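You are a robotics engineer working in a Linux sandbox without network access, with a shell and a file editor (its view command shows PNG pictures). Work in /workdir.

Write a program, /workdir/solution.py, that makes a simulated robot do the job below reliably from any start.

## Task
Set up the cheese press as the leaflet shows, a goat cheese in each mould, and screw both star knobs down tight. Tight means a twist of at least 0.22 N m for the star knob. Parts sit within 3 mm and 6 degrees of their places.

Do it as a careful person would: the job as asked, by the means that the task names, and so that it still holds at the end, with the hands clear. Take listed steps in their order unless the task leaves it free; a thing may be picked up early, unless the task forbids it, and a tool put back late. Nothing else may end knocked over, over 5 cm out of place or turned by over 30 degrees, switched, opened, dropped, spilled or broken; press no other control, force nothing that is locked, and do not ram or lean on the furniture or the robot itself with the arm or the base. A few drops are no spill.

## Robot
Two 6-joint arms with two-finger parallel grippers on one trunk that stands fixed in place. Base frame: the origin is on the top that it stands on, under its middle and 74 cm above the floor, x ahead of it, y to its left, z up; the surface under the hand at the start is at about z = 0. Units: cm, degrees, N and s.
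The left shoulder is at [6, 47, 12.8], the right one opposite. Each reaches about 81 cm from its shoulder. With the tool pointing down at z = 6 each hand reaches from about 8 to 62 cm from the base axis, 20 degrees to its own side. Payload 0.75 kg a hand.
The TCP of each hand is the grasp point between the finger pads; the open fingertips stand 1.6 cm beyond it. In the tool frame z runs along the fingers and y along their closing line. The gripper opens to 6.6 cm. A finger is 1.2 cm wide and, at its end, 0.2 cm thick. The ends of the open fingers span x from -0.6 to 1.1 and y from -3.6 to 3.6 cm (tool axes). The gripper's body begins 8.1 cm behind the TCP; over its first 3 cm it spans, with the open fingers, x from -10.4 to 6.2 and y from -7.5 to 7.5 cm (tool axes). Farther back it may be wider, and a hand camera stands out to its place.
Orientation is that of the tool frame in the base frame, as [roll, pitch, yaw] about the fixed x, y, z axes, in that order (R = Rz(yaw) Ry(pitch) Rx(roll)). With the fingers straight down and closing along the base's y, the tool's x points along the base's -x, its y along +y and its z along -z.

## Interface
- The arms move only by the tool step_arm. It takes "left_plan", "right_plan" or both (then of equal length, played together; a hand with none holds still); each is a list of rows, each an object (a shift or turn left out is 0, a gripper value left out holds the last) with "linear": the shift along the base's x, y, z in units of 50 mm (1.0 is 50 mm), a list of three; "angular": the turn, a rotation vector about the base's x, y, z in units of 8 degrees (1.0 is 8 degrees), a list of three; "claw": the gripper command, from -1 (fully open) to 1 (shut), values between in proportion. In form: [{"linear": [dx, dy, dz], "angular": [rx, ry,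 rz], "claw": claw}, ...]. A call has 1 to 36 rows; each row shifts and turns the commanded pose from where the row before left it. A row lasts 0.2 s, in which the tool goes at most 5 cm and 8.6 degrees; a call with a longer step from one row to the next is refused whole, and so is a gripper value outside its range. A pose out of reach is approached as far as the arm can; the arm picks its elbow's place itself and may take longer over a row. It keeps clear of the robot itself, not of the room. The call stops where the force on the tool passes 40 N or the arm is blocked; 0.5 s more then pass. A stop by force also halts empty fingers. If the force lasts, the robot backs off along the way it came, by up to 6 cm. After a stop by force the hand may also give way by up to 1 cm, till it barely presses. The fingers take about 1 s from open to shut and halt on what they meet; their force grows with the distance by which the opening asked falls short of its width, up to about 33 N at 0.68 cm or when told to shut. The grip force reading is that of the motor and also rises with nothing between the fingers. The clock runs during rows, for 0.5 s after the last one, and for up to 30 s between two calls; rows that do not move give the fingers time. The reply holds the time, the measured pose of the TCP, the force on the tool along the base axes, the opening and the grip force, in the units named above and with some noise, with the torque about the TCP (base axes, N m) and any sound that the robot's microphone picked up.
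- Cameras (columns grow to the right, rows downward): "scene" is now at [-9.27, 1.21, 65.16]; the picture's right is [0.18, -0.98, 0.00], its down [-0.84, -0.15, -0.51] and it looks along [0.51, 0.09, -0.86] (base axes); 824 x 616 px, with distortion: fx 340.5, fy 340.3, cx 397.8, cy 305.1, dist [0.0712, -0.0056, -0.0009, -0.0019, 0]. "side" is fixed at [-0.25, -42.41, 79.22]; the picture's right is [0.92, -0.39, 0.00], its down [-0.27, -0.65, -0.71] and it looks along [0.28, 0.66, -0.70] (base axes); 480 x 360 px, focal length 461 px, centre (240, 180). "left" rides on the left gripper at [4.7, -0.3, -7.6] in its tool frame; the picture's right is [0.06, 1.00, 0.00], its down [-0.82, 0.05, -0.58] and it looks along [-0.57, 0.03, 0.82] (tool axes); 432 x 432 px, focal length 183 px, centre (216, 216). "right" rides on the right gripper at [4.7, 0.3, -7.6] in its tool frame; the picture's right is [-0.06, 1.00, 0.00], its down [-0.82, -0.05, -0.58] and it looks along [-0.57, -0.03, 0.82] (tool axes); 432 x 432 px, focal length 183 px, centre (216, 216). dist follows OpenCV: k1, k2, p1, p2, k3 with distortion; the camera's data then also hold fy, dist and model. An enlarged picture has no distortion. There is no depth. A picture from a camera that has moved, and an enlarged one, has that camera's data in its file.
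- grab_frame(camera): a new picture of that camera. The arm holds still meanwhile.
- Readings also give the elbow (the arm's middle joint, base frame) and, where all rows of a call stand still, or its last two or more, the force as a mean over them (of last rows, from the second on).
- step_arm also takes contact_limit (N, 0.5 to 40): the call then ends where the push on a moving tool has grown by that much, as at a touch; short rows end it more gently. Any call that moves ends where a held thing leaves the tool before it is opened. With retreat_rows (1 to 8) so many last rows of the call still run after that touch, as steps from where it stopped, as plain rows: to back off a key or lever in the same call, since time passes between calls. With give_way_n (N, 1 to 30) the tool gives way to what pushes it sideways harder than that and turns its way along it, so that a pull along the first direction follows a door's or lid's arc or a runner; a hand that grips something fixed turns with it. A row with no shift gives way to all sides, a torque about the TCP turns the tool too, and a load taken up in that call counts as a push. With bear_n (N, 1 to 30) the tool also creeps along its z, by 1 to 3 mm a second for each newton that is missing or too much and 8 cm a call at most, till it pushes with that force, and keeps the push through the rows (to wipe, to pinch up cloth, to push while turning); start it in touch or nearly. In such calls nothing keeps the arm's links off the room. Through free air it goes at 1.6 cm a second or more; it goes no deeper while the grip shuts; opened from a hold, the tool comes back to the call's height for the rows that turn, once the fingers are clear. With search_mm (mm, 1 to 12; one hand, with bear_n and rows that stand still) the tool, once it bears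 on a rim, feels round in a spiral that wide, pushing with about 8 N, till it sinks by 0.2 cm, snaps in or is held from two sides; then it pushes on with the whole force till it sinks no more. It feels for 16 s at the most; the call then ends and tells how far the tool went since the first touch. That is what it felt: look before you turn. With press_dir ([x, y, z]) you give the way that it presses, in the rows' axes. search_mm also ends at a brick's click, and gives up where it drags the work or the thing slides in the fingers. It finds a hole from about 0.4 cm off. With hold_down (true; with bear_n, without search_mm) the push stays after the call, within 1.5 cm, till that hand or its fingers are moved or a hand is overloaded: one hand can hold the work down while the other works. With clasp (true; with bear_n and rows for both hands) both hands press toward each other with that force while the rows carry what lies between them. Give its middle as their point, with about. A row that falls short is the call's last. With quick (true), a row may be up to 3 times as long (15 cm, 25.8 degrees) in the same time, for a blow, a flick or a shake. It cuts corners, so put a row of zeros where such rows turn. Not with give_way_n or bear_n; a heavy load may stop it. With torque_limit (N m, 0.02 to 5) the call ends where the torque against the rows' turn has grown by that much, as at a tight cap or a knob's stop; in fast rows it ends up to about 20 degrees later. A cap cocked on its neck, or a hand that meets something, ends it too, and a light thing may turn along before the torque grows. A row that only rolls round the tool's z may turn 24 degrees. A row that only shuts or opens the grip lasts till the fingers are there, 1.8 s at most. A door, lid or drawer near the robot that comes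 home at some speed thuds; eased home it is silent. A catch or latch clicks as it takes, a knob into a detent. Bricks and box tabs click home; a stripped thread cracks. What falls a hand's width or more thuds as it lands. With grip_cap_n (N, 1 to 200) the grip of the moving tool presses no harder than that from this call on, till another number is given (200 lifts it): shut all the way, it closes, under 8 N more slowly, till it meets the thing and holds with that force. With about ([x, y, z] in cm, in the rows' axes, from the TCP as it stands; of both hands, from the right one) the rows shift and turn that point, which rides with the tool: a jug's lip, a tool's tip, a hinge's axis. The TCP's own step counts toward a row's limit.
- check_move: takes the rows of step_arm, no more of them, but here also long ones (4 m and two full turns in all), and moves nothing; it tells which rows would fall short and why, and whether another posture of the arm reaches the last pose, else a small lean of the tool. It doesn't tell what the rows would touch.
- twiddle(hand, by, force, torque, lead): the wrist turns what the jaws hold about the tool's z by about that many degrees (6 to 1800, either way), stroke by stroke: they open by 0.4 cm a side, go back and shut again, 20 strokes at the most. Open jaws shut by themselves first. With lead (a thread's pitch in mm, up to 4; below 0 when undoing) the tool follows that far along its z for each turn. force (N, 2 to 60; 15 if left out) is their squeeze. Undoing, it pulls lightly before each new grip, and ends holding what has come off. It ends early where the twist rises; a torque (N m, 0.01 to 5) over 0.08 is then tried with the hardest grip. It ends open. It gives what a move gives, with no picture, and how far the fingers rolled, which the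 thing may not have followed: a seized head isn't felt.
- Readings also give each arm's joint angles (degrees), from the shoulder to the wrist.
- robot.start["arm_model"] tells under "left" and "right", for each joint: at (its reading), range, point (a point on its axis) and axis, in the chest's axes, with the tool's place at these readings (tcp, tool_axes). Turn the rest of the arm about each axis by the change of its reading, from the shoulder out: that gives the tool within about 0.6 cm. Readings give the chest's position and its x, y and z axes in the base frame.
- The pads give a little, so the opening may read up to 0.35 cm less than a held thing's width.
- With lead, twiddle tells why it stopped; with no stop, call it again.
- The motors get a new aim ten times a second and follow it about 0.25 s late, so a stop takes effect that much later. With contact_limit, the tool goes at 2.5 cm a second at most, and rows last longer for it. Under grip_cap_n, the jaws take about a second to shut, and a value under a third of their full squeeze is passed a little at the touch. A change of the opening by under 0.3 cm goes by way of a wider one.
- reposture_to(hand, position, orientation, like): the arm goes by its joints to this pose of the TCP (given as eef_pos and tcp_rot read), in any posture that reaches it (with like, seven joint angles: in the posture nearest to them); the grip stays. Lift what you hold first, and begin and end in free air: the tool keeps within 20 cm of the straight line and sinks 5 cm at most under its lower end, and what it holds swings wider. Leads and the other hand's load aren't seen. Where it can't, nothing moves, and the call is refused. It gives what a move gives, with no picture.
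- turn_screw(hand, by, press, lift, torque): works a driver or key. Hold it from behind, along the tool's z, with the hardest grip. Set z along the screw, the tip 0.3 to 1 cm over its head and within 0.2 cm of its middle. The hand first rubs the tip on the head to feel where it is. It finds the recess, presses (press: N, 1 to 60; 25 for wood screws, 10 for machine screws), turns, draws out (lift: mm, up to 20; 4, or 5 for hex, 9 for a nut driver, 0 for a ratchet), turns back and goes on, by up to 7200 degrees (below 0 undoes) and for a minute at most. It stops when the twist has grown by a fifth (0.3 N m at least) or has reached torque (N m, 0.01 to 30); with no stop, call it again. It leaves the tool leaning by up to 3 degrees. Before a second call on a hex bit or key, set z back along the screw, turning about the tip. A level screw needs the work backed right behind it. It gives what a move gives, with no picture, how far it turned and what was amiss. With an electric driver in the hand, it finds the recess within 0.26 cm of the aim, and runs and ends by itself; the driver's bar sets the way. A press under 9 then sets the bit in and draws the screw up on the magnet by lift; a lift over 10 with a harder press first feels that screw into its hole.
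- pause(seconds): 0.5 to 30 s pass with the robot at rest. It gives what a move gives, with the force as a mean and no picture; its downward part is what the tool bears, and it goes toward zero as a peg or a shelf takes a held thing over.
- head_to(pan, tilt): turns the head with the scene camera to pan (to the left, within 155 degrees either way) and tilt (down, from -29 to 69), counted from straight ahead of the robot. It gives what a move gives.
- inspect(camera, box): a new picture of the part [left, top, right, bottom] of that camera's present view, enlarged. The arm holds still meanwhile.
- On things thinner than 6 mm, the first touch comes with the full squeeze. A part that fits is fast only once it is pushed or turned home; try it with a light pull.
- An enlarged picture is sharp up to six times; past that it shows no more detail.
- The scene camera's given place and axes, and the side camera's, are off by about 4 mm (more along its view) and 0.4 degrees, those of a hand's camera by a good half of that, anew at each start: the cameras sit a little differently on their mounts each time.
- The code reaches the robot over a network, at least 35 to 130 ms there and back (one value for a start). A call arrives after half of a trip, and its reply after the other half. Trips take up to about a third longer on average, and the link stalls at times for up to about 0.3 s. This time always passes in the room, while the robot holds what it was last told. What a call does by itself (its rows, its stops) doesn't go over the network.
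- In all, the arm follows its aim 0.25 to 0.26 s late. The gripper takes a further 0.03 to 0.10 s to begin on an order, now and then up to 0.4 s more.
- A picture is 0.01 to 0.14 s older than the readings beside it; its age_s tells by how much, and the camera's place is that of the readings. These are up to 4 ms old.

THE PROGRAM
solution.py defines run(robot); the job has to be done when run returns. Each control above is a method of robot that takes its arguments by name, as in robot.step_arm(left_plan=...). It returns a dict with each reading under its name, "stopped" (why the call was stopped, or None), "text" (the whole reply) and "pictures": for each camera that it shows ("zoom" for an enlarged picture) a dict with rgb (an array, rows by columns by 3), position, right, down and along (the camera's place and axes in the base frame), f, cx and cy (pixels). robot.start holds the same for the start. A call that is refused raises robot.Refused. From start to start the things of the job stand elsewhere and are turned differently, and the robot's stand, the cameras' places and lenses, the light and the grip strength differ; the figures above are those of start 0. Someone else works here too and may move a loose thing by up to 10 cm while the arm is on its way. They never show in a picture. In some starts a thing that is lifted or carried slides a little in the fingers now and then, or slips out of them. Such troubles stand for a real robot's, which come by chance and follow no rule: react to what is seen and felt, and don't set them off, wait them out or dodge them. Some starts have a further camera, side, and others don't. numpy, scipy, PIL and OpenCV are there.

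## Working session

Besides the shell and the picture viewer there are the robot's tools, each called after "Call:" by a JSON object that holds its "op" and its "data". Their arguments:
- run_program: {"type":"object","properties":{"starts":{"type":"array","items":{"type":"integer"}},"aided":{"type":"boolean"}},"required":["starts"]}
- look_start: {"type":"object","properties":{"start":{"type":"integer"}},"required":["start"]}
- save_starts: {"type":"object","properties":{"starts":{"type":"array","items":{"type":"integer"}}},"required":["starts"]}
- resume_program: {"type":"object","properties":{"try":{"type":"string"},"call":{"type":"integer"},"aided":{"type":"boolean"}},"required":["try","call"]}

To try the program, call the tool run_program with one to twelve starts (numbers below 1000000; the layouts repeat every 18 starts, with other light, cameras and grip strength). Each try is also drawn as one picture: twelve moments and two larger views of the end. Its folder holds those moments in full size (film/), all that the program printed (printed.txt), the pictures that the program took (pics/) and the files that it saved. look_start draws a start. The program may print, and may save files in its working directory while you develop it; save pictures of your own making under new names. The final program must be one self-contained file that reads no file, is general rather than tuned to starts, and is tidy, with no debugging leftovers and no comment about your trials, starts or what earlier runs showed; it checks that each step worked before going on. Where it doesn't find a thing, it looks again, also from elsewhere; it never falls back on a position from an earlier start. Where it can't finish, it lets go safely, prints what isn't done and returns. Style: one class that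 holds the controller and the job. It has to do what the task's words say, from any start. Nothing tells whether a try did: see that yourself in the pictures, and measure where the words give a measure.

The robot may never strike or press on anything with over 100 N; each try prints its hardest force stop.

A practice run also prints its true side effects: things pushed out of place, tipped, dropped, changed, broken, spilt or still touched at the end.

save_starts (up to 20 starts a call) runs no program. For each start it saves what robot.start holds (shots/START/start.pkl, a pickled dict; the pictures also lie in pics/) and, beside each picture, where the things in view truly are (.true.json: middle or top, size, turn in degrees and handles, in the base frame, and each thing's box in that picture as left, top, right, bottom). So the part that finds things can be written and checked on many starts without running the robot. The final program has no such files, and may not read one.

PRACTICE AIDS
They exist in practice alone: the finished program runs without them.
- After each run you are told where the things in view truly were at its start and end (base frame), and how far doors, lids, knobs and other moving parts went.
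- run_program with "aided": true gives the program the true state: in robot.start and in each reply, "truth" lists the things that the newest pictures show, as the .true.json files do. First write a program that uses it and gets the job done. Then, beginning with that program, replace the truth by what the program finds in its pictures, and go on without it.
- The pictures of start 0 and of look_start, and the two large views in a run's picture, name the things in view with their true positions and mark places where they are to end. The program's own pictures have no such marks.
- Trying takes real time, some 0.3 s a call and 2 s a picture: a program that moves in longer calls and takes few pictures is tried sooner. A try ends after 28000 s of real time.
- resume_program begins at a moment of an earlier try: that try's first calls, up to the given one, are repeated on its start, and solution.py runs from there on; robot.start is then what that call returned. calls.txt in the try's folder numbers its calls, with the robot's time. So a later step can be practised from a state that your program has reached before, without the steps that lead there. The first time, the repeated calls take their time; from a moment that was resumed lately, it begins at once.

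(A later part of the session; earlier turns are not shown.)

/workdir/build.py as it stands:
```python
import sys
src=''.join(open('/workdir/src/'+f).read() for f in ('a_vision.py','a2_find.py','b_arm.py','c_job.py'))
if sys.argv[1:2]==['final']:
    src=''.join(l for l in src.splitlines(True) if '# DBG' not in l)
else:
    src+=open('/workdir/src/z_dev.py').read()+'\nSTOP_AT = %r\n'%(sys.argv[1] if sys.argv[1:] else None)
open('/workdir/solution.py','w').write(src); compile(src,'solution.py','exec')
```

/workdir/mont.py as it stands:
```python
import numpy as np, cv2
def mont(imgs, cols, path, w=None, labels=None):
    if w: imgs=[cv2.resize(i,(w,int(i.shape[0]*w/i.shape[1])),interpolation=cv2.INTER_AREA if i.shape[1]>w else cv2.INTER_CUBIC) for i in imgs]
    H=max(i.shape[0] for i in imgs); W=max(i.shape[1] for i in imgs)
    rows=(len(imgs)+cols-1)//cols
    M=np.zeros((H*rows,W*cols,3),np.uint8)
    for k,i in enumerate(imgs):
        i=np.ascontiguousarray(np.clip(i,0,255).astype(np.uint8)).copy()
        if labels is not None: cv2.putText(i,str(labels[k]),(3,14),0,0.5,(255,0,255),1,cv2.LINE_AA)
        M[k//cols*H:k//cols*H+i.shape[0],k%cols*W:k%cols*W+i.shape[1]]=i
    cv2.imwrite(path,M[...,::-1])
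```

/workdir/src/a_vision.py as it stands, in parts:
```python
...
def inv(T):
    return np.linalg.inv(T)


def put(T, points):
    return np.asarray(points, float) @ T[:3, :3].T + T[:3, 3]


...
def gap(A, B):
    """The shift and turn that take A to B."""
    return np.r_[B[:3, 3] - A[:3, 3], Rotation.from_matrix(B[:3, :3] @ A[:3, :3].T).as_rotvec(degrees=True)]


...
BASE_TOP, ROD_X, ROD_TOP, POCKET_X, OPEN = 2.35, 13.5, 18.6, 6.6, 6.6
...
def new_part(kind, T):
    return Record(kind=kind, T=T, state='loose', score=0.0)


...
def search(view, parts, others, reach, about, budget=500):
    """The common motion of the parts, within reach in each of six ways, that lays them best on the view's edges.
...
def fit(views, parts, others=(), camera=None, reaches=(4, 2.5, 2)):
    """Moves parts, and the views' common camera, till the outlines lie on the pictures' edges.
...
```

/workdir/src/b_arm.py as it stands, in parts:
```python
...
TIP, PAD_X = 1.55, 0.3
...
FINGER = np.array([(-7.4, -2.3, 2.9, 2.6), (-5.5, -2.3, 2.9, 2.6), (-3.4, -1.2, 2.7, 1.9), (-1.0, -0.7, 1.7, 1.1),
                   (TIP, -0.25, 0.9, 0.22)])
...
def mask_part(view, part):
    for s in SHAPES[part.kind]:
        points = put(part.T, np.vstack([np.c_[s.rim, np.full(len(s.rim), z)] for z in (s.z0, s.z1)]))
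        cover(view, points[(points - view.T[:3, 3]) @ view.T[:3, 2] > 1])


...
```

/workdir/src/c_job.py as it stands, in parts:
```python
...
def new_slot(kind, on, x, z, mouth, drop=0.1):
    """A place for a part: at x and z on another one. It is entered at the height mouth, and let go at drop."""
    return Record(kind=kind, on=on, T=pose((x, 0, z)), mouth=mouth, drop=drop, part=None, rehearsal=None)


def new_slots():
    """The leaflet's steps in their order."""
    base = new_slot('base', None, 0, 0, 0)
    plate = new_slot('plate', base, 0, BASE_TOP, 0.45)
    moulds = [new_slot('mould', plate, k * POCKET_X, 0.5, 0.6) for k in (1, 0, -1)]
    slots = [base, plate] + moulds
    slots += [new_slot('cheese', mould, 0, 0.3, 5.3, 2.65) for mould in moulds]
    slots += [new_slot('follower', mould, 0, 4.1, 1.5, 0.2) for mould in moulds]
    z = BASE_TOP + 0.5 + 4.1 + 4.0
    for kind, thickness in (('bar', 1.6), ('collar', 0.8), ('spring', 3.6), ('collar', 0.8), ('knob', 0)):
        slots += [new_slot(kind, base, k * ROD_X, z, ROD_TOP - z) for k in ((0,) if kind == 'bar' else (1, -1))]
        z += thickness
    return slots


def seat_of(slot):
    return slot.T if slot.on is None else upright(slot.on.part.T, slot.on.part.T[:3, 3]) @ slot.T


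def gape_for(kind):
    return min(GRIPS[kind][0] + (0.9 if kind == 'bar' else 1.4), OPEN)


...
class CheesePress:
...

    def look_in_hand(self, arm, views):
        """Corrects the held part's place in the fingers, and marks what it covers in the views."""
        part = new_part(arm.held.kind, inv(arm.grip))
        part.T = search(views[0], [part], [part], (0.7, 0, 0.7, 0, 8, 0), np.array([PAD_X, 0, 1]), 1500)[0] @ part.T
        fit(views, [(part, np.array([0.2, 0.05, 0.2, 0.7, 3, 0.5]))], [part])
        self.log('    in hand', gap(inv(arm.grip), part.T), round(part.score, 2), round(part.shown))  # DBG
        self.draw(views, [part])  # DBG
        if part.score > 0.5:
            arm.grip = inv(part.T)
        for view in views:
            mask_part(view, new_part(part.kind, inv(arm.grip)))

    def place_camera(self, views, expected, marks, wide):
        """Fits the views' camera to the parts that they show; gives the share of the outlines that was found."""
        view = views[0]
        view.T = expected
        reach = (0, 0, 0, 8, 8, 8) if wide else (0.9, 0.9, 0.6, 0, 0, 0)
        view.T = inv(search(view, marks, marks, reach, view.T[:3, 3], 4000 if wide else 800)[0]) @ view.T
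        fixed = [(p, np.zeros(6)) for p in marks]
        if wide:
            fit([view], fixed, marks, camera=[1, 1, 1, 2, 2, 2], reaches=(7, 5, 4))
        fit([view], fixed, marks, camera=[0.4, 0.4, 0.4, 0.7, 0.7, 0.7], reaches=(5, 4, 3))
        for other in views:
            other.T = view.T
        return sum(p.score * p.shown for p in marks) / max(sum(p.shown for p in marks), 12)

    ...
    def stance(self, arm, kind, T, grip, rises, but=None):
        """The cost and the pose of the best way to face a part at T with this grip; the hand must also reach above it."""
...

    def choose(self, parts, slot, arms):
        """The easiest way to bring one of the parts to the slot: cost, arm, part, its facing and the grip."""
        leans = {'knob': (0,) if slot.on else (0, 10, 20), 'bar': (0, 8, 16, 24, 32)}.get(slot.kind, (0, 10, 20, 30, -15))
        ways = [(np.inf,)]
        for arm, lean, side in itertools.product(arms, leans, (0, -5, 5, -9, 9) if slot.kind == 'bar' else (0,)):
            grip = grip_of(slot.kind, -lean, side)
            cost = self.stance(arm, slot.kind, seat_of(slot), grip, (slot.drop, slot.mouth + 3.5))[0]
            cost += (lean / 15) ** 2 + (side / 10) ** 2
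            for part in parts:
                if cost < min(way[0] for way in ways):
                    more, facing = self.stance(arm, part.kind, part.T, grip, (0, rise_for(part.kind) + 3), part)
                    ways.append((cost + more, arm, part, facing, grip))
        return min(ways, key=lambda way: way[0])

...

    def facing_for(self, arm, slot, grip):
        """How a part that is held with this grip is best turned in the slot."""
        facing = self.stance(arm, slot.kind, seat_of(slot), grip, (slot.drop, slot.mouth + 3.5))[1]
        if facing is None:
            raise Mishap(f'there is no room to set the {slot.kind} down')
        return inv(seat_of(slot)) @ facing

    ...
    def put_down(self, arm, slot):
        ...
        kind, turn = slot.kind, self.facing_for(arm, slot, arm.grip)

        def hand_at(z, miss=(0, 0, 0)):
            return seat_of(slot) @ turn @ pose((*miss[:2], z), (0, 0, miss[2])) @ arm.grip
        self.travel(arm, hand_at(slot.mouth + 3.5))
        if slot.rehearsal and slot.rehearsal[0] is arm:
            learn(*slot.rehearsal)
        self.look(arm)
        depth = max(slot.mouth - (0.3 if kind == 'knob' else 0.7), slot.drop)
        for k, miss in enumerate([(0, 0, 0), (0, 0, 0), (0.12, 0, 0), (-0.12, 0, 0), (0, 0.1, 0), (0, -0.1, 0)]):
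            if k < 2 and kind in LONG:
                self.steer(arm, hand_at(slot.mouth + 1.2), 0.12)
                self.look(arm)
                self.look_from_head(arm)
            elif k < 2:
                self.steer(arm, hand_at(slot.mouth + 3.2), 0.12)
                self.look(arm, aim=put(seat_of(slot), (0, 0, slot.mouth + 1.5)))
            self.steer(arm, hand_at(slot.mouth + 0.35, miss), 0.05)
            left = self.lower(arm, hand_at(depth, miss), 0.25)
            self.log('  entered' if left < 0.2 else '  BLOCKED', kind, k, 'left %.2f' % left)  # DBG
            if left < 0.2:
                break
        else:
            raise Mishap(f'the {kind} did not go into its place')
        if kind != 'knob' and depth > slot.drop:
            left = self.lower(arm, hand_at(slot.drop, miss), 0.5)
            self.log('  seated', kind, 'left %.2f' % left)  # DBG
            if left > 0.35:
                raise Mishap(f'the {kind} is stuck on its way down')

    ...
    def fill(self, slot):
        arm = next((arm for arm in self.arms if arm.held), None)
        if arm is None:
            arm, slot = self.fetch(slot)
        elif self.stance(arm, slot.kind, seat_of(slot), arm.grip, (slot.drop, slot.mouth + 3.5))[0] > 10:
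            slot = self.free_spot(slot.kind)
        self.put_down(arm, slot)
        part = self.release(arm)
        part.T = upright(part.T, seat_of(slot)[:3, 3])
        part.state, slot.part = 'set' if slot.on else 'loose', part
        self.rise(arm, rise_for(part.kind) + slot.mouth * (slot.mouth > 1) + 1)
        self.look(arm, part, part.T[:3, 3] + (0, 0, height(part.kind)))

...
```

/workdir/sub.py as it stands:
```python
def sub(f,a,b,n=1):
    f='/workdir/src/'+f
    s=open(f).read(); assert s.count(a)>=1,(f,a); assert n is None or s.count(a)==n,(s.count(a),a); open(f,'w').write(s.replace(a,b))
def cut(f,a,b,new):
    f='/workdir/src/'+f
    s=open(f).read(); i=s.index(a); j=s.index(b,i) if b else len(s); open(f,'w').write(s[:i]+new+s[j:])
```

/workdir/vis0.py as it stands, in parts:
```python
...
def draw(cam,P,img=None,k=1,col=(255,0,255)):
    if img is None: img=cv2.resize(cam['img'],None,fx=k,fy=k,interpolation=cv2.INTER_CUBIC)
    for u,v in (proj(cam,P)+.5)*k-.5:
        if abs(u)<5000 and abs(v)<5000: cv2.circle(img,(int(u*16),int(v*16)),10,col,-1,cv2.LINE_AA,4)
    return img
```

View /workdir/start0/pics/000_scene.png

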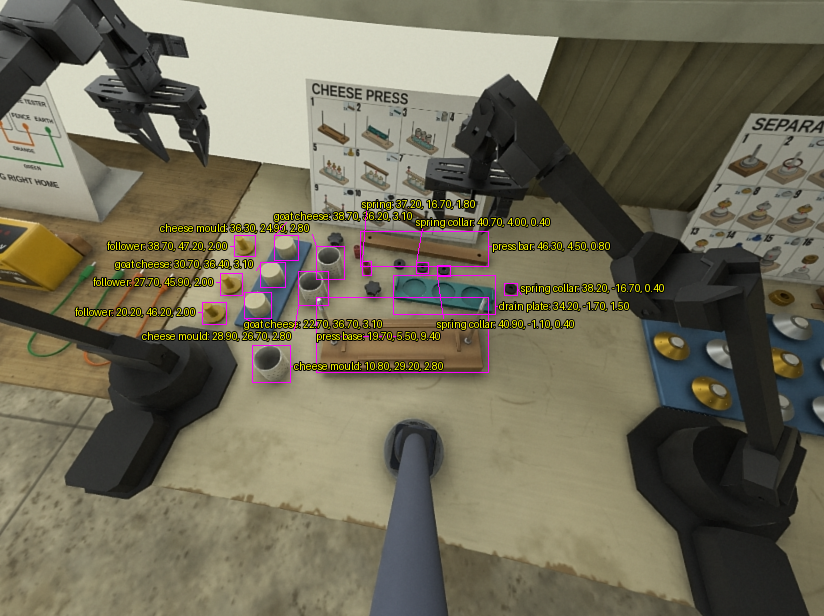

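```bash
cd /workdir && ls runs && ls runs/010_start3 && ./pr.sh 010_start3 200 | head -150; cat pr.sh sub.py ov.py
```

```text
002_start2
003_start2
004_start2
004_start20
005_start13
005_start17
005_start3
005_start4
005_start8
005_start9
006_start13
006_start3
006_start8
008_start13
008_start3
008_start8
009_start13
009_start3
010_start13
010_start3
calls.txt
ck
film
film.png
ov
pics
plays.pkl
printed.txt
solution.py
   6    9 survey {} bas(17.8,4.7):0.81 pla(33.8,0.4):1.00 bar(47.1,2.0):0.99 boa(28.9,36.1):0.81 mou(18.6,26.2):0.95 mou(26.6,27.1):0.84 mou(36.7,26.2):0.84 che(37.0,36.1):0.98 che(29.0,36.2):0.97 che
   7   14 ======== checkpoint plate
   7   14 fetch plate [33.84  0.44] left cost 0.6 yaw -87 [ 0.17  0.   -0.98] 
  10   19 mount left [ 0.34 -0.1  -0.3   0.    0.    0.  ] 0.94
  11   19    look left [ 0.37  0.22  0.1   0.03  0.85 -0.2 ] [0.88] bas:0.87 pla:0.87 bar:1.00 boa:0.97 mou:0.94 mou:0.96 mou:0.76 che:1.00 che:0.99 che:0.86 fol:0.82 fol:0.96 spr:0.77 spr:0.87 kno:1.
  14   24    look left [-0.21 -0.09  0.19 -0.03 -0.07 -0.29] [0.97] bas:0.98 pla:1.00
  17   27     steer 3 miss 0.14
  19   27    look left [-0.03 -0.01  0.05  0.01 -0.03  0.06] [0.97] bas:0.98 pla:1.00
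  21   31     steer 0 miss 0.39
  22   31    look left [ 0.04 -0.08 -0.05 -0.11 -0.02  0.14] [0.93] bas:0.92 *pla:0.98 bar:1.00 col:1.00 col:0.87 [ 0.11 -0.02  0.05]
  25   34     steer 3 miss 0.11
  27   34    look left [-0.    0.02  0.02  0.15  0.22 -0.2 ] [0.98] *pla:0.97 col:1.00 col:1.00 [-0.03  0.02 -0.18]
  30   37     steer 3 miss 0.07
  31   38       lower 0.87 [-0.05  0.06  0.06  0.22 -0.18 -0.07] [0.8, -1.0, 3.3]
  32   39       lower 0.43 [-0.06  0.08  0.06  0.32 -0.07 -0.09] [0.2, -1.2, 3.3]
  33   39       lower 0.00 [-0.07  0.12  0.    0.22 -0.07 -0.19] [0.7, -2.5, 3.7]
  34   40     steer 1 miss 0.08
  35   42   gripped plate 6.14 22.6 [ 0.05 -0.02  0.11]
  38   43     in hand [ 0.03  0.03  0.01  0.26  0.01 -0.18] 0.96 316
  38   43    look left [-0.01 -0.04 -0.06 -0.   -0.43  0.16] [0.81] col:0.86
  40   47     in hand [ 0.   -0.   -0.    0.07  0.09  0.  ] 0.98 177
  40   47    look left [ 0.06 -0.01  0.09 -0.08 -0.    0.05] [0.84] bas:0.81
  45   52     steer 5 miss 0.06
  46   52     in hand [ 0.   -0.   -0.01  0.02  0.03  0.02] 0.98 177
  46   52    look left [-0.02  0.09 -0.1   0.1   0.17  0.03] [0.97] bas:0.97
  48   52    head [-0.04  0.    0.04 -0.03  0.    0.17] 0.66 0.72
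  56   59     steer 7 miss 0.14
  57   60       lower 0.48 [-0.02 -0.05  0.09  0.12  0.06  0.17] [-0.4, 0.1, 1.6]
  58   60       lower 0.24 [-0.03 -0.08  0.18 -0.   -0.01  0.19] [0.0, -0.5, 4.2]
  59   61       lower 0.24 [ 0.03 -0.06  0.08 -0.04 -0.1  -0.09] [0.3, -1.2, 3.3]
  60   62       lower 0.00 [ 0.   -0.05  0.19 -0.27  0.18 -0.13] [0.8, -3.5, 11.3]
  61   63       lower 0.00 [ 0.01 -0.08  0.19 -0.39  0.12 -0.11] [0.1, 0.7, 13.3]
  61   63   entered plate 0 left 0.19
  66   67    look left [-0.07  0.03 -0.32  1.03 -0.46 -0.71] [0.82] bas:0.27 *pla:0.98 [-0.02  0.01 -0.71]
  67   68 ======== checkpoint mould
  67   68 fetch mould [36.73 26.18] left cost 0.4 yaw -30 [ 0.17  0.   -0.98] 
  69   74     steer 0 miss 0.40
  70   74    look left [ 0.03 -0.06  0.18 -1.09  0.01  0.33] [0.93] bar:1.00 boa:1.00 mou:1.00 *mou:0.99 che:0.96 spr:0.79 kno:0.96 kno:0.84 [-0.06  0.05  0.  ]
  71   75     steer 1 miss 0.18
  73   75    look left [ 0.07 -0.04 -0.02  0.02  0.14  0.04] [0.88] bar:0.85 boa:1.00 mou:1.00 *mou:0.82 che:0.99 spr:0.85 kno:0.95 kno:0.77 [ 0.04 -0.02  0.  ]
  75   78     steer 2 miss 0.07
  76   78       lower 1.73 [-0.05 -0.05 -0.02  0.08  0.05 -0.03] [0.5, 0.1, 2.9]
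  77   79       lower 1.15 [-0.06 -0.04  0.02  0.14  0.14 -0.03] [0.8, -0.7, 4.3]
  78   80       lower 0.58 [-0.01 -0.06  0.04  0.14  0.15 -0.03] [1.2, -0.3, 4.7]
  79   81       lower 0.00 [-0.04 -0.02 -0.03  0.15  0.15 -0.02] [1.0, -0.9, 3.8]
  79   81     steer 0 miss 0.05
  80   83   gripped mould 5.09 12.7 [ 0.03 -0.03  0.02]
  83   84     in hand [-0.1   0.03 -0.04 -0.02 -0.44  0.  ] 0.83 211
  83   84    look left [ 0.02  0.    0.   -0.06 -0.06  0.01] [0.88] bar:0.94 boa:1.00 mou:1.00 che:0.99 spr:0.78 kno:0.95 kno:0.72
  85   90     in hand [ 0.01  0.   -0.03 -0.08 -0.01  0.01] 0.77 104
  85   90    look left [-0.24  0.   -0.32  0.87 -0.39 -0.23] [0.77] bas:0.39 pla:0.96 col:0.91
  87   92     steer 2 miss 0.09
  89   92     in hand [-0.01 -0.    0.02  0.05 -0.07 -0.  ] 0.84 171
  89   92    look left [ 0.07  0.05  0.07 -0.43  0.26  0.12] [0.78] bas:0.46 pla:0.95 col:0.96
  92   95     steer 3 miss 0.06
  93   96       lower 0.60 [-0.02  0.01  0.21  0.2   0.02  0.07] [1.2, -3.3, -1.3]
  94   96       lower 0.60 [ 0.02 -0.16  0.11 -0.33 -0.04  0.04] [0.4, -6.5, 1.1]
  95   97       lower 0.40 [-0.04  0.02 -0.35  0.11 -0.03 -0.42] [1.2, -0.2, 3.5]
  96   98       lower 0.20 [-0.04  0.02 -0.15  0.11 -0.03 -0.12] [0.0, -1.2, -3.5]
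  97   99       lower 0.00 [-0.   -0.02 -0.08 -0.2  -0.08 -0.14] [0.2, -2.1, -0.9]
  97   99   entered mould 0 left -0.08
 102  102    look left [ 0.06 -0.01  0.07 -0.1   0.13  0.17] [0.76] bas:0.42 pla:0.92 *mou:0.75 col:0.64 col:0.88 [0.04 0.02 0.  ]
 103  104 ======== checkpoint mould
 103  104 fetch mould [26.67 27.17] left cost 0.0 yaw -30 [ 0.  0. -1.] 
 105  110     steer 0 miss 0.62
 106  110    look left [ 0.01  0.06 -0.01 -0.21  0.03  0.03] [0.91] bas:0.99 pla:0.58 bar:0.86 boa:1.00 mou:0.94 *mou:0.98 che:1.00 che:0.99 che:0.97 fol:1.00 spr:0.86 spr:0.84 kno:1.00 kno:0.86 col:1
 107  112     steer 1 miss 0.20
 109  112    look left [-0.04 -0.02 -0.03  0.04 -0.22  0.01] [0.88] bas:0.83 bar:0.98 boa:0.97 mou:0.87 *mou:0.79 che:0.99 che:0.91 spr:0.89 spr:0.96 kno:0.84 kno:0.65 col:0.97 col:1.00 [-0.03 -0.01  
 115  118     steer 6 miss 0.07
 116  119       lower 1.75 [-0.05  0.06  0.06 -0.17  0.33 -0.08] [0.1, -1.1, 3.6]
 117  120       lower 1.17 [-0.08  0.08  0.05 -0.17  0.33 -0.07] [1.1, 0.0, 4.0]
 118  120       lower 0.58 [-0.03  0.05  0.07 -0.22  0.23  0.04] [0.8, -0.8, 4.0]
 119  121       lower 0.00 [-0.04  0.05  0.02 -0.17  0.32  0.04] [0.4, 0.1, 3.4]
 119  121     steer 0 miss 0.07
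 120  124   gripped mould 5.12 11.7 [ 0.06  0.02 -0.02]
 123  125     in hand [-0.21  0.05 -0.18 -0.09 -0.4  -0.  ] 0.81 211
 123  125    look left [ 0.02  0.05  0.05 -0.1   0.15  0.04] [0.82] bas:0.86 bar:0.97 boa:0.86 mou:0.87 che:0.99 che:0.90 spr:0.85 spr:0.92 kno:0.77 kno:0.67 col:0.02 col:1.00
 125  131     in hand [ 0.25  0.01  0.89  0.41  4.36 -0.  ] 0.53 111
 125  131    look left [ 0.04 -0.12 -0.07  0.58 -0.25 -0.18] [0.82] bas:0.50 pla:1.00 mou:0.87
 128  134     steer 3 miss 0.12
 130  134     in hand [-0.23 -0.02  0.21  0.68 -2.79 -0.02] 0.52 223
 130  134    look left [-0.   -0.01  0.1  -0.08  0.21  0.06] [0.84] bas:0.62 pla:0.99 mou:0.55 col:1.00
 133  137     steer 3 miss 0.06
 134  138       lower 0.60 [ 0.08 -0.17  0.17 -0.16 -0.12  0.1 ] [2.0, -8.9, 0.7]
 135  139       lower 0.60 [ 0.03  0.09 -0.17  0.13 -0.06  0.11] [2.3, -10.1, -0.8]
 136  140       lower 0.40 [-0.05  0.06 -0.17  0.22  0.48 -0.41] [-2.2, 6.8, 0.0]
 137  140       lower 0.20 [-0.08 -0.01 -0.04  0.04  0.34 -0.41] [2.4, -8.8, -0.5]
 138  141       lower 0.00 [-0.07  0.06 -0.13 -0.05  0.32 -0.4 ] [1.1, -3.2, 1.9]
 138  141   entered mould 0 left -0.13
 143  145    look left [ 0.03 -0.07 -0.03  0.56  0.12 -0.  ] [0.82] bas:0.51 pla:0.99 *mou:0.79 mou:0.80 col:0.33 [-0.05  0.08  0.  ]
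 144  146 ======== checkpoint mould
 144  146 fetch mould [18.61 26.24] left cost 0.0 yaw -30 [ 0.  0. -1.] 
 146  152     steer 0 miss 0.69
 147  152    look left [-0.05  0.17 -0.03 -1.27  0.02  0.14] [0.92] bas:0.98 bar:1.00 boa:1.00 *mou:0.99 che:0.99 che:0.97 fol:1.00 fol:0.94 spr:0.85 spr:0.89 kno:0.90 kno:0.87 col:0.84 col:0.98 col:0
 150  156     steer 3 miss 0.22
 152  156    look left [-0.04 -0.04 -0.01  0.11 -0.05  0.06] [0.84] bas:0.93 bar:0.95 boa:0.80 *mou:0.81 che:0.98 spr:0.85 spr:0.75 kno:0.73 kno:0.62 col:0.84 col:0.98 col:0.97 [-0.02 -0.    0.  ]
 155  159     steer 3 miss 0.05
 156  159       lower 1.76 [ 0.02 -0.01  0.1  -0.31 -0.2  -0.16] [0.1, -0.2, 4.3]
 157  160       lower 1.17 [ 0.03 -0.03  0.1  -0.26 -0.11 -0.16] [0.4, -1.1, 4.1]
 158  161       lower 0.59 [ 0.01  0.06  0.14  0.02 -0.04 -0.15] [-0.3, 0.4, 3.5]
 159  162       lower 0.00 [ 0.01  0.04  0.14 -0.07  0.   -0.14] [0.8, -1.3, 4.3]
 159  162     steer 0 miss 0.08
 160  164   gripped mould 5.12 11.0 [ 0.01  0.04 -0.14]
 163  165     in hand [-0.07  0.03  0.1  -0.15 -0.38 -0.  ] 0.69 219
 163  165    look left [-0.02  0.04  0.01 -0.04  0.03 -0.01] [0.89] bas:0.93 bar:0.96 boa:0.89 che:0.99 spr:0.94 spr:0.89 kno:0.76 kno:0.77 col:0.98 col:1.00
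 165  172     in hand [ 0.03  0.   -0.19  0.07  0.09  0.  ] 0.8 107
 165  172    look left [ 0.12  0.03 -0.01 -0.14 -0.29 -0.33] [0.8] bas:0.76 pla:0.86 mou:0.93 mou:0.88 spr:1.00 kno:0.81 col:0.92 col:1.00
 168  174     steer 3 miss 0.04
 170  174     in hand [-0.01 -0.    0.01 -0.08 -0.19 -0.  ] 0.8 200
 170  174    look left [ 0.04  0.01  0.07 -0.1   0.22  0.07] [0.79] bas:0.74 pla:0.88 mou:0.96 mou:0.81 spr:1.00 kno:0.82 col:0.94 col:0.97
 174  179     steer 4 miss 0.02
 175  180       lower 0.62 [ 0.06 -0.16  0.15 -0.32 -0.1   0.21] [3.8, -9.5, -0.1]
 176  180       lower 0.62 [-0.06  0.05 -0.15 -0.06  0.06 -0.19] [3.8, -9.0, -1.3]
 177  181       lower 0.41 [-0.01  0.07  0.06  0.01 -0.23 -0.18] [-1.9, 3.8, 0.3]
 178  182       lower 0.21 [ 0.06 -0.07  0.25 -0.38 -0.32 -0.18] [0.1, -0.9, 3.8]
 179  183       lower 0.21 [-0.04  0.09 -0.13  0.24  0.13  0.12] [0.6, -0.3, 2.3]
 180  184       lower 0.00 [-0.04  0.1  -0.1   0.14  0.1   0.12] [0.9, -0.3, 3.2]
 180  184   entered mould 0 left -0.10
 185  187    look left [ 0.01 -0.22  0.03  1.22  0.04  0.1 ] [0.68] bas:0.69 pla:0.97 *mou:0.80 mou:0.80 mou:0.74 spr:1.00 kno:0.85 col:0.29 col:1.00 [-0.08  0.06  0.  ]
 186  189 ======== checkpoint cheese
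 186  189 fetch cheese [36.94 36.15] left cost 2.6 yaw -15 [ 0.17  0.   -0.98] 
 188  195     steer 0 miss 0.39
 189  195    look left [-0.03  0.15 -0.11 -0.37 -0.33  0.04] [0.85] boa:1.00 *che:0.99 che:1.00 fol:0.86 fol:0.92 kno:0.67 [-0.04 -0.07  0.  ]
 191  198     steer 2 miss 0.20
 193  198    look left [-0.06  0.04  0.02 -0.15 -0.08 -0.14] [0.88] boa:1.00 *che:0.91 che:1.00 fol:1.00 fol:0.92 kno:0.27 [-0.02 -0.02  0.  ]
 194  199     steer 1 miss 0.05
 195  200       lower 1.10 [ 0.1   0.02  0.1   0.11 -0.15 -0.15] [0.1, -0.1, 4.0]
 196  201       lower 0.55 [ 0.02  0.03  0.1   0.14 -0.05 -0.25] [1.6, -0.2, 3.9]
 197  201       lower 0.00 [ 0.05  0.01  0.12  0.14 -0.06 -0.25] [-0.4, 0.1, 3.9]
 197  201     steer 0 miss 0.09
 198  204   gripped cheese 4.16 4.7 [-0.07  0.03 -0.11]
 201  205     in hand [-0.11  0.04 -0.17 -0.29  0.61  0.02] 0.81 129
 201  205    look left [ 0.02 -0.02  0.05  0.    0.    0.03] [0.87] boa:1.00 che:0.86 fol:0.93 fol:0.96 kno:0.48
 203  211     in hand [ 0.01 -0.   -0.05 -0.11 -0.08  0.01] 0.93 63
 203  211    look left [-0.1  -0.19 -0.01  0.66 -0.16 -0.08] [0.82] bas:0.85 pla:0.94 mou:0.88 mou:1.00 col:1.00
 205  213     steer 2 miss 0.08
 207  213     in hand [ 0.    0.    0.01  0.11  0.36 -0.01] 0.95 129
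 207  213    look left [ 0.03 -0.04  0.03  0.09  0.03  0.01] [0.92] bas:0.69 pla:0.92 bar:0.85 mou:0.81 mou:0.92 col:1.00
 211  217     steer 4 miss 0.06
 212  218       lower 0.87 [ 0.05 -0.09  0.17 -0.21  0.08 -0.17] [2.4, -12.0, 0.7]
 213  219       lower 0.87 [ 0.09  0.06 -0.08  0.07 -0.28  0.42] [2.1, -12.9, -0.5]
 214  220       lower 0.66 [-0.08  0.12 -0.12  0.18  0.15  0.04] [0.1, 1.2, 2.6]
 215  221       lower 0.44 [-0.07  0.06 -0.11  0.28  0.18  0.04] [-0.9, 4.4, 1.5]
 216  222       lower 0.22 [-0.08  0.17 -0.23  0.38  0.2   0.05] [1.1, -3.6, 3.4]
 217  222       lower 0.00 [-0.06  0.01  0.   -0.11  0.09  0.04] [-0.2, 3.4, 1.4]
 217  222   entered cheese 0 left 0.00
 218  223       lower 1.46 [-0.09  0.2  -0.05  0.08  0.13  0.05] [-0.3, -1.5, 2.9]
 219  224       lower 0.98 [-0.03  0.1   0.05  0.18  0.15  0.05] [-1.7, 4.8, 1.0]
 220  225       lower 0.49 [-0.06  0.18  0.    0.08  0.13  0.16] [-0.7, -0.6, 2.1]
 221  226       lower 0.00 [-0.04  0.2   0.08  0.08  0.13  0.16] [0.9, -0.4, 3.6]
#!/bin/bash
grep -v '^$' runs/$1/printed.txt | sed 's/np.float64//g; s/array//g' | cut -c1-${2:-230}
def sub(f,a,b,n=1):
    f='/workdir/src/'+f
    s=open(f).read(); assert s.count(a)>=1,(f,a); assert n is None or s.count(a)==n,(s.count(a),a); open(f,'w').write(s.replace(a,b))
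def cut(f,a,b,new):
    f='/workdir/src/'+f
    s=open(f).read(); i=s.index(a); j=s.index(b,i) if b else len(s); open(f,'w').write(s[:i]+new+s[j:])
import sys,glob,cv2
from mont import mont
run=sys.argv[1]; a,b=int(sys.argv[2]),int(sys.argv[3])
fs=[f for f in sorted(glob.glob(f'runs/{run}/ov/*.jpg')) if a<=int(f.split('/')[-1][:4])<=b]
ims=[];lab=[]
for f in fs:
    im=cv2.imread(f)[...,::-1]
    if im.shape[0]!=432: im=cv2.resize(im,(864,432*864//im.shape[1]*im.shape[0]//432))
    for k in range(0,im.shape[1],432): ims.append(im[:,k:k+432]); lab.append(f.split('/')[-1][:-4])
mont(ims[:16],4 if len(ims)>6 else 3 if len(ims)>4 else 2,'pics/a.png',labels=lab,w=None if len(ims)>6 else 576 if len(ims)>4 else 800); print(len(ims))
```

```bash
cd /workdir && cat > t22.py <<'E'
import pickle,sys,numpy as np
np.set_printoptions(precision=2,suppress=True,linewidth=220)
def load(f):
    out=[]
    with open(f,'rb') as h:
        while True:
            try: out.append(pickle.load(h))
            except EOFError: return out
if __name__=='__main__':
    P=load(f'runs/{sys.argv[1]}/plays.pkl')
    for n,arm,q0,l0,q,l,nr,t,q1,(half,sag),held,F in P:
        if int(sys.argv[2])<=n<=int(sys.argv[3]):
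            print(n,nr,int(t),'want',q-q0,'dc',q+l-q0-l0,'got',q1-q0,'err',q+l-q1,'h1 %.2f'%half[1],held)
E
python3 t22.py 010_start3 10 100
```

```text
12 13 0 want [ 28.7   25.13   1.99   6.66 -36.19 -41.66] dc [ 28.88  25.75   2.59   6.66 -36.35 -41.66] got [ 28.37  25.66   2.9    7.65 -36.5  -42.4 ] err [ 0.42  0.17 -0.61 -0.91  0.19  0.69] h1 0.70 None
15 2 0 want [-0.    1.1   0.85 -0.65 -2.99  0.2 ] dc [-0.    1.62  1.45 -0.65 -3.23  0.2 ] got [ 0.    1.77  1.25 -0.25 -2.95 -0.16] err [ 0.09  0.03 -0.11 -0.48 -0.15  0.41] h1 0.70 None
16 1 0 want [-0.   -0.67 -0.41 -0.4  -0.03  0.36] dc [-0.01 -1.4  -0.6  -0.4  -0.03  0.36] got [-0.    0.01 -0.01 -0.34 -0.21  0.5 ] err [ 0.09 -1.38 -0.69 -0.14  0.06 -0.09] h1 0.70 None
17 1 0 want [ 0.   -0.68 -0.39 -0.06  0.18 -0.14] dc [ 0.01 -0.68 -0.39 -0.06  0.24 -0.14] got [-0.01 -0.43 -0.33 -0.25  0.    0.11] err [ 0.11 -0.95 -0.37  0.1   0.3  -0.3 ] h1 0.70 None
20 14 0 want [-14.58  18.06 -30.92  -1.5   12.12   7.53] dc [-14.76  19.63 -30.92  -1.66  12.12   7.63] got [-14.41  18.59 -30.52  -2.08  11.62   7.43] err [-0.26  0.33 -0.7   0.5   0.62  0.15] h1 0.87 None
23 2 0 want [-0.24  1.44  1.93  0.68 -3.6  -0.46] dc [-0.24  1.98  2.53  0.68 -3.84 -0.56] got [-0.11  2.08  1.73  0.51 -3.14  0.08] err [-0.23  0.23  0.5   0.25 -0.57 -0.59] h1 0.86 None
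24 1 0 want [-0.14 -0.63  0.2   0.17 -0.45 -0.54] dc [-0.14 -1.73  0.2   0.17 -0.45 -0.54] got [-0.15  0.    0.29  0.14 -0.69 -0.63] err [-0.08 -1.5   0.21  0.11  0.12  0.04] h1 0.87 None
25 1 0 want [ 0.01 -0.64 -0.09  0.03  0.24  0.09] dc [ 0.04 -0.64 -0.6   0.03  0.24  0.1 ] got [-0.07 -0.45 -0.09  0.23 -0.03 -0.03] err [ 0.03 -1.05 -0.3  -0.12  0.39  0.17] h1 0.87 None
28 1 0 want [ 0.15 -0.36  0.37 -0.31 -0.19  0.21] dc [ 0.21 -0.36  0.97 -0.31 -0.43  0.21] got [-0.03 -0.34  0.11  0.07 -0.07 -0.04] err [ 0.27 -0.89  0.57 -0.46 -0.24  0.31] h1 0.87 None
29 1 0 want [ 0.18 -0.02  0.27 -0.39 -0.11  0.25] dc [ 0.18 -0.02  0.27 -0.39 -0.11  0.25] got [ 0.07 -0.11  0.36 -0.31 -0.18  0.2 ] err [ 0.2  -0.78  0.21 -0.15 -0.05  0.1 ] h1 0.87 None
30 1 0 want [ 0.11  0.09 -0.09 -0.07  0.07  0.05] dc [ 0.11  1.73 -0.6  -0.07  0.24  0.05] got [ 0.21 -0.04  0.08 -0.3   0.03  0.05] err [-0.01  0.99 -0.47  0.15  0.16  0.05] h1 0.87 None
31 1 1 want [-0.1   0.42  0.13  0.26 -0.56 -0.06] dc [-0.18  0.42  0.73  0.26 -0.8  -0.13] got [ 0.01  0.29  0.22 -0.06 -0.43  0.1 ] err [-0.2   1.    0.21  0.39 -0.25 -0.18] h1 0.87 None
32 1 1 want [-0.11  0.45  0.21  0.35 -0.75 -0.22] dc [-0.    0.32  0.3   0.03 -0.62 -0.1 ] got [-0.02  0.35  0.23  0.07 -0.44 -0.1 ] err [-0.18  0.97  0.28  0.36 -0.43 -0.17] h1 0.87 None
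33 1 1 want [-0.09  0.43  0.27  0.31 -0.92 -0.19] dc [-0.    0.33  0.28  0.03 -0.61 -0.06] got [-0.04  0.25  0.56  0.13 -0.88 -0.26] err [-0.14  1.05  0.01  0.26 -0.16  0.02] h1 0.86 None
34 1 0 want [-0.05  0.18 -0.29  0.18 -0.04  0.06] dc [-0.   -0.   -0.6   0.    0.    0.09] got [ 0.04  0.12  0.05 -0.08 -0.45  0.07] err [-0.18  0.92 -0.64  0.34  0.29  0.05] h1 0.87 None
36 3 0 want [ 0.01 -1.81 -1.81 -0.18  3.6   0.37] dc [ 0.03 -3.54 -1.81 -0.34  3.6   0.38] got [ 0.01 -1.14 -2.55 -0.2   4.13  0.27] err [-0.07 -1.53  0.44 -0.06 -0.41  0.15] h1 0.87 plate
39 13 0 want [ 14.54 -21.83  27.68   1.74  -5.47  -7.1 ] dc [ 14.7  -21.66  27.68   1.88  -5.47  -7.2 ] got [ 14.26 -22.54  26.04   2.    -4.2   -7.01] err [ 0.37  0.02  1.94 -0.18 -1.38 -0.14] h1 0.71 plate
41 4 0 want [ 0.43  2.77  3.78 -0.27 -5.55 -0.32] dc [ 0.43  3.46  3.78 -0.27 -5.55 -0.32] got [ 0.42  1.1   4.9  -0.23 -6.17 -0.51] err [ 0.1   2.37 -0.82 -0.12  0.5   0.14] h1 0.70 plate
42 1 0 want [ 0.01  1.67 -1.12 -0.04  0.62  0.19] dc [ 0.01  1.67 -1.12 -0.04  0.62  0.19] got [ 0.11  1.83 -0.45 -0.05  0.31  0.18] err [-0.01  0.54 -0.97 -0.07  0.43  0.06] h1 0.70 plate
43 1 0 want [-0.1  -0.17 -0.67  0.01  0.31  0.01] dc [-0.18 -1.4  -0.67  0.03  0.31  0.01] got [-0.07  0.07 -1.33 -0.04  0.91 -0.03] err [-0.12 -0.94  0.36 -0.   -0.48  0.08] h1 0.70 plate
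44 1 0 want [-0.03 -0.23  0.66  0.05 -0.6   0.04] dc [-0.03 -0.23  0.66  0.13 -0.6   0.04] got [-0.03  0.01  0.07  0.13 -0.51 -0.11] err [-0.09 -0.94  0.89 -0.   -0.22  0.19] h1 0.71 plate
45 1 0 want [ 0.   -0.24  0.59 -0.08 -0.09  0.14] dc [ 0.01 -0.24  0.59 -0.16 -0.09  0.14] got [-0.05 -0.25  0.81  0.06 -0.42 -0.04] err [-0.03 -0.69  0.08 -0.22  0.21  0.23] h1 0.70 plate
49 1 0 want [ 0.05  0.84  0.22 -0.15 -1.08 -0.13] dc [ 0.17  2.23  0.44 -0.15 -1.32 -0.23] got [-0.01  0.56  0.57  0.02 -1.04 -0.13] err [ 0.15  0.99 -0.05 -0.26 -0.16 -0.05] h1 0.70 plate
50 1 0 want [ 0.06  0.29 -0.35 -0.18 -0.04 -0.  ] dc [ 0.06  0.29 -0.6  -0.18 -0.04 -0.  ] got [ 0.14  0.37 -0.05 -0.46 -0.36  0.4 ] err [ 0.01  0.62 -0.6   0.2   0.2  -0.45] h1 0.70 plate
51 1 0 want [-0.08 -0.09 -0.3   0.29  0.32 -0.41] dc [-0.18 -1.41 -0.3   0.29  0.32 -0.41] got [-0.03  0.02 -0.24  0.2   0.21 -0.83] err [-0.14 -0.81 -0.36  0.17  0.23  0.37] h1 0.70 plate
52 1 0 want [-0.04 -0.1  -0.07  0.07  0.12  0.43] dc [-0.04 -0.1  -0.07  0.07  0.12  0.43] got [ 0.04 -0.04 -0.4  -0.07  0.55  0.31] err [-0.18 -0.77  0.03  0.22 -0.31  0.17] h1 0.70 plate
53 1 0 want [-0.08 -0.06  0.33  0.14 -0.43  0.12] dc [-0.08 -0.06  0.6   0.14 -0.43  0.12] got [-0.13 -0.12  0.44  0.06 -0.8   0.41] err [-0.04 -0.65  0.19  0.16  0.25 -0.23] h1 0.70 plate
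54 1 0 want [ 0.04  0.05 -0.1   0.1   0.36 -0.3 ] dc [ 0.14  0.88 -0.6   0.1   0.36 -0.3 ] got [-0.05 -0.1   0.12  0.51  0.17 -0.47] err [ 0.14  0.33 -0.52 -0.34  0.32  0.12] h1 0.70 plate
55 1 0 want [ 0.09  0.15 -0.22 -0.43  0.2   0.19] dc [ 0.09  0.52 -0.22 -0.43  0.2   0.19] got [ 0.02  0.03 -0.25 -0.48  0.18  0.34] err [ 0.17  0.82 -0.27 -0.03  0.14 -0.1 ] h1 0.70 plate
56 1 0 want [ 0.08  0.11  0.03  0.06  0.01 -0.16] dc [ 0.08  0.11  0.28  0.17  0.01 -0.16] got [ 0.17  0.16 -0.12 -0.07  0.3   0.2 ] err [-0.    0.65  0.13  0.21 -0.17 -0.41] h1 0.70 plate
57 1 1 want [-0.09  0.15  0.32  0.16 -0.66 -0.4 ] dc [-0.18  0.2   0.49  0.16 -0.66 -0.4 ] got [-0.05  0.19  0.04  0.11 -0.31 -0.13] err [-0.13  0.66  0.58  0.13 -0.47 -0.32] h1 0.70 plate
58 1 1 want [-0.04  0.19  0.45  0.09 -0.75 -0.33] dc [-0.    0.23  0.18  0.04 -0.4  -0.06] got [ 0.04  0.11  0.17 -0.   -0.42  0.02] err [-0.17  0.78  0.58  0.17 -0.44 -0.4 ] h1 0.70 plate
59 1 0 want [-0.08  0.07  0.28  0.09 -0.32 -0.36] dc [-0.08  0.07  0.28  0.09 -0.32 -0.36] got [-0.07  0.08  0.1  -0.01 -0.21 -0.37] err [-0.1   0.7   0.48  0.19 -0.24 -0.03] h1 0.70 plate
60 1 1 want [-0.01  0.23  0.35  0.14 -0.51 -0.04] dc [-0.01  0.23  0.35  0.14 -0.51 -0.05] got [-0.13  0.04  0.26  0.5  -0.4  -0.47] err [ 0.03  0.89  0.38 -0.28 -0.24  0.38] h1 0.70 plate
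61 1 0 want [ 0.11  0.19  0.08 -0.37 -0.11  0.43] dc [ 0.18  0.19  0.08 -0.37 -0.11  0.43] got [ 0.01 -0.02  0.05 -0.02 -0.17  0.02] err [ 0.19  0.91  0.33 -0.43 -0.06  0.46] h1 0.70 plate
62 1 0 want [0. 0. 0. 0. 0. 0.] dc [ 0.  0. -0. -0.  0. -0.] got [ 0.04 -0.02  0.03 -0.11 -0.08  0.11] err [ 0.05  0.72  0.27  0.03  0.02 -0.06] h1 0.70 plate
64 2 0 want [ 0.01 -2.03 -1.79 -0.34  3.8   0.58] dc [ 0.04 -3.44 -2.37 -0.45  3.91  0.68] got [ 0.04 -1.48 -1.49 -0.57  3.4   0.65] err [ 0.04 -1.26 -0.6   0.15  0.53 -0.02] h1 0.70 None
68 17 0 want [-38.03 -16.69  12.7   -6.52   1.74  44.08] dc [-38.16 -16.58  13.3   -6.68   1.5   44.15] got [-36.51 -16.74  11.86  -8.76   2.8   46.5 ] err [-1.61 -0.55  1.14  2.16 -1.18 -2.37] h1 0.60 None
71 4 0 want [-1.1   2.89  3.98  1.07 -6.45 -1.74] dc [-1.1   4.03  3.98  1.07 -6.45 -1.74] got [-1.31  2.58  4.11  1.19 -6.23 -1.72] err [ 0.12  0.9   0.17 -0.04 -0.34 -0.07] h1 0.59 None
74 1 0 want [ 0.24  0.15  0.04 -0.21 -0.35  0.03] dc [ 0.24  0.15  0.17 -0.25 -0.35  0.06] got [ 0.07  0.19  0.12 -0.22 -0.19  0.03] err [ 0.26  0.55  0.22 -0.07 -0.29 -0.01] h1 0.59 None
75 1 0 want [ 0.17 -0.04 -0.08  0.01 -0.16  0.  ] dc [ 0.17 -0.65 -0.6   0.03 -0.16  0.  ] got [ 0.18  0.01  0.08 -0.07 -0.59  0.02] err [ 0.08 -0.11 -0.46  0.03  0.3  -0.03] h1 0.59 None
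76 1 1 want [-0.01  0.6   0.47  0.05 -0.86  0.01] dc [-0.04  1.3   1.07  0.1  -1.1   0.03] got [ 0.11  0.64  0.44 -0.01 -0.78  0.14] err [-0.08  0.55  0.33  0.15 -0.2  -0.15] h1 0.59 None
77 1 1 want [-0.13  0.54  0.55  0.04 -1.19 -0.1 ] dc [-0.14  0.58  0.52 -0.02 -1.11  0.  ] got [-0.01  0.58  0.44 -0.01 -0.92  0.02] err [-0.21  0.55  0.41  0.13 -0.39 -0.16] h1 0.59 None
78 1 1 want [-0.13  0.57  0.61  0.03 -1.38 -0.08] dc [-0.    0.6   0.5  -0.03 -1.11  0.04] got [-0.02  0.67  0.37 -0.02 -1.03  0.02] err [-0.19  0.49  0.55  0.13 -0.47 -0.15] h1 0.59 None
79 1 1 want [-0.11  0.53  0.72  0.02 -1.46 -0.06] dc [-0.    0.62  0.48 -0.03 -1.11  0.04] got [-0.03  0.62  0.64 -0.03 -1.26  0.02] err [-0.17  0.5   0.38  0.13 -0.32 -0.13] h1 0.59 None
81 3 0 want [ 0.01 -2.59 -2.2   0.11  4.81 -0.16] dc [ 0.13 -3.67 -2.89  0.06  5.25 -0.08] got [-0.08 -2.6  -2.11  0.11  4.61 -0.16] err [ 0.04 -0.58 -0.39  0.08  0.32 -0.05] h1 0.59 mould
84 20 0 want [ 45.28  20.   -37.85  -1.44  18.88  11.76] dc [ 45.33  21.37 -37.85  -1.6   18.88  11.86] got [ 45.06  21.17 -37.9   -1.67  18.6   11.41] err [ 0.31 -0.38 -0.25  0.14  0.4   0.4 ] h1 0.80 mould
86 1 0 want [-0.41 -1.5   0.66  0.9  -0.81 -0.03] dc [-0.59 -1.92  1.21  0.9  -1.05 -0.06] got [-0.31 -0.15  0.27  0.35 -0.54  0.26] err [-0.19 -2.15  0.69  0.64 -0.39 -0.28] h1 0.80 mould
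87 1 0 want [-0.1  -1.36  0.39  0.56 -0.27 -0.29] dc [-0.1  -1.36  0.39  0.56 -0.27 -0.29] got [-0.13 -1.48  0.46  0.43 -0.36 -0.15] err [-0.06 -0.67  0.23  0.2  -0.03 -0.19] h1 0.80 mould
90 3 0 want [ 0.21  2.    2.64 -0.38 -4.02  0.42] dc [ 0.36  3.46  2.71 -0.54 -4.11  0.52] got [ 0.03  1.09  3.7   0.07 -4.62  0.19] err [ 0.28  1.71 -0.76 -0.53  0.49  0.28] h1 0.79 mould
91 1 0 want [ 0.19  0.91 -1.06 -0.45  0.61  0.23] dc [ 0.19  0.91 -1.06 -0.45  0.61  0.23] got [ 0.27  0.96 -0.45 -0.54  0.39  0.44] err [ 0.01  0.75 -0.91  0.02  0.34 -0.16] h1 0.79 mould
92 1 0 want [-0.08 -0.04 -0.61  0.1   0.22 -0.21] dc [-0.18 -0.89 -0.61  0.16  0.22 -0.21] got [-0.06  0.13 -0.83  0.1   0.58 -0.14] err [-0.11 -0.26 -0.08  0.08 -0.23 -0.12] h1 0.80 mould
93 1 1 want [-0.02 -0.03  0.48 -0.01 -0.76 -0.05] dc [-0.02 -0.56  0.86 -0.04 -0.76 -0.05] got [ 0.01 -0.05  0.07 -0.04 -0.11  0.03] err [-0.12 -0.78  0.71  0.07 -0.76 -0.13] h1 0.80 mould
94 1 0 want [-0.04  0.02  0.41  0.02 -0.64 -0.08] dc [-0.04  0.39  0.41  0.03 -0.64 -0.08] got [-0.03  0.06  0.17  0.04 -0.77 -0.04] err [-0.09 -0.45  0.54  0.07  0.   -0.09] h1 0.80 mould
95 1 1 want [-0.    0.08  0.46 -0.02 -0.2  -0.03] dc [-0.    1.32  0.46 -0.06 -0.33 -0.03] got [ 0.03  0.3   0.79 -0.01 -0.67 -0.4 ] err [-0.12  0.58 -0.04  0.02  0.35  0.33] h1 0.80 mould
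96 1 1 want [-0.03 -0.1  -0.12 -0.02  0.13  0.4 ] dc [ 0.   -1.47 -0.39 -0.06 -0.09  0.12] got [ 0.02  0.01 -0.01 -0.06  0.02  0.35] err [-0.14 -0.9  -0.41  0.02  0.23  0.1 ] h1 0.80 mould
97 1 1 want [-0.05  0.02  0.1   0.04 -0.22  0.07] dc [-0.    0.44  0.8   0.09 -0.57  0.01] got [-0.03 -0.03  0.34 -0.   -0.63 -0.02] err [-0.11 -0.44  0.05  0.12  0.3   0.14] h1 0.80 mould
98 1 0 want [0. 0. 0. 0. 0. 0.] dc [ 0.02  0.    0.   -0.04 -0.18 -0.09] got [-0.   -0.04  0.06  0.   -0.02 -0.  ] err [-0.09 -0.4  -0.01  0.08  0.14  0.05] h1 0.80 mould
100 3 0 want [-0.01 -1.8  -3.86  0.12  5.64 -0.29] dc [-0.01 -2.19 -4.15  0.12  5.64 -0.39] got [ 0.01 -1.14 -3.87  0.07  5.12 -0.35] err [-0.11 -1.46 -0.29  0.13  0.64  0.  ] h1 0.80 None
```

```bash
cd /workdir && cat > e1.py <<'E'
from sub import *
f='c_job.py'
sub(f,"""new_slot('mould', plate, k * POCKET_X, 0.5, 0.6)""","""new_slot('mould', plate, k * POCKET_X, 0.42, 0.68)""")
sub(f,"""new_slot('cheese', mould, 0, 0.3, 5.3, 2.65)""","""new_slot('cheese', mould, 0, 0.4, 5.2, 2.6)""")
sub(f,"""new_slot('follower', mould, 0, 4.1, 1.5, 0.2)""","""new_slot('follower', mould, 0, 4.2, 1.4, 0.2)""")
sub(f,"""plate = new_slot('plate', base, 0, BASE_TOP, 0.45)""","""plate = new_slot('plate', base, 0, 2.4, 0.4)""")
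sub(f,"""    z = BASE_TOP + 0.5 + 4.1 + 4.0
""","""    z = 11.0
""")
cut(f,"    def look_in_hand","    def place_camera",'''    def look_in_hand(self, arm, views):
        """Corrects the held part's place in the fingers, and marks what it covers in the views."""
        stayed, slid = (new_part(arm.held.kind, inv(arm.grip)) for _ in range(2))
        slid.T = search(views[0], [slid], [slid], (0.7, 0, 0.7, 0, 8, 0), np.array([PAD_X, 0, 1]), 1500)[0] @ slid.T
        for part in (stayed, slid):
            fit(views, [(part, np.array([0.2, 0.05, 0.2, 0.7, 3, 0.5]))], [part])
        part = slid if slid.score > stayed.score + 0.08 else stayed
        self.log('    in hand', gap(inv(arm.grip), part.T), round(stayed.score, 2), round(slid.score, 2), round(part.shown))  # DBG
        self.draw(views, [part])  # DBG
        if part.score > 0.5:
            arm.grip = inv(part.T)
        for view in views:
            mask_part(view, new_part(part.kind, inv(arm.grip)))

''')
sub(f,"""    def facing_for(self, arm, slot, grip):
        \"\"\"How a part that is held with this grip is best turned in the slot.\"\"\"
        facing = self.stance(arm, slot.kind, seat_of(slot), grip, (slot.drop, slot.mouth + 3.5))[1]
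""","""    def facing_for(self, arm, slot, grip):
        \"\"\"How a part that is held with this grip is best turned in the slot.\"\"\"
        facing = self.stance_at(arm, slot, grip)[1]
""")
sub(f,"""    def choose(self, parts, slot, arms):""","""    def stance_at(self, arm, slot, grip):
        return self.stance(arm, slot.kind, seat_of(slot), grip, (drop_for(slot, grip), slot.mouth + 3.5), slot.kind == 'cheese' and slot.on and slot.on.part)

    def choose(self, parts, slot, arms):""")
sub(f,"""            cost = self.stance(arm, slot.kind, seat_of(slot), grip, (slot.drop, slot.mouth + 3.5))[0]
            cost += (lean / 15) ** 2 + (side / 10) ** 2
""","""            cost = self.stance_at(arm, slot, grip)[0] + (lean / 15) ** 2 + (side / 10) ** 2
""")
sub(f,"""self.stance(arm, slot.kind, seat_of(slot), arm.grip, (slot.drop, slot.mouth + 3.5))[0] > 10""","""self.stance_at(arm, slot, arm.grip)[0] > 10""")
sub(f,"""def gape_for(kind):""",'''def drop_for(slot, grip):
    """How far over its seat a part is let go: the fingertips stay clear of the seat, and of a mould's rim."""
    tips = put(grip, [(x, 0, TIP) for x in FINGER[-1, 1:3]])[:, 2].min()
    return max(slot.drop, 0.2 - tips + slot.mouth * (slot.kind == 'cheese'))


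def gape_for(kind):''')
sub(f,"""new_slot('cheese', mould, 0, 0.4, 5.2, 2.6)""","""new_slot('cheese', mould, 0, 0.4, 5.2)""")
sub(f,"""        depth = max(slot.mouth - (0.3 if kind == 'knob' else 0.7), slot.drop)
""","""        depth = max(slot.mouth - (0.3 if kind == 'knob' else 0.7), slot.drop)
""")
sub(f,"""hand_at(slot.drop, miss), 0.5)""","""hand_at(drop_for(slot, arm.grip), miss), 0.6)""")
E
python3 e1.py && python3 build.py bar && tail -3 runs/010_start3/calls.txt | cut -c1-200
```

```text
313 321.6 s inspect
314 321.7 s inspect
315 323.4 s pause
```

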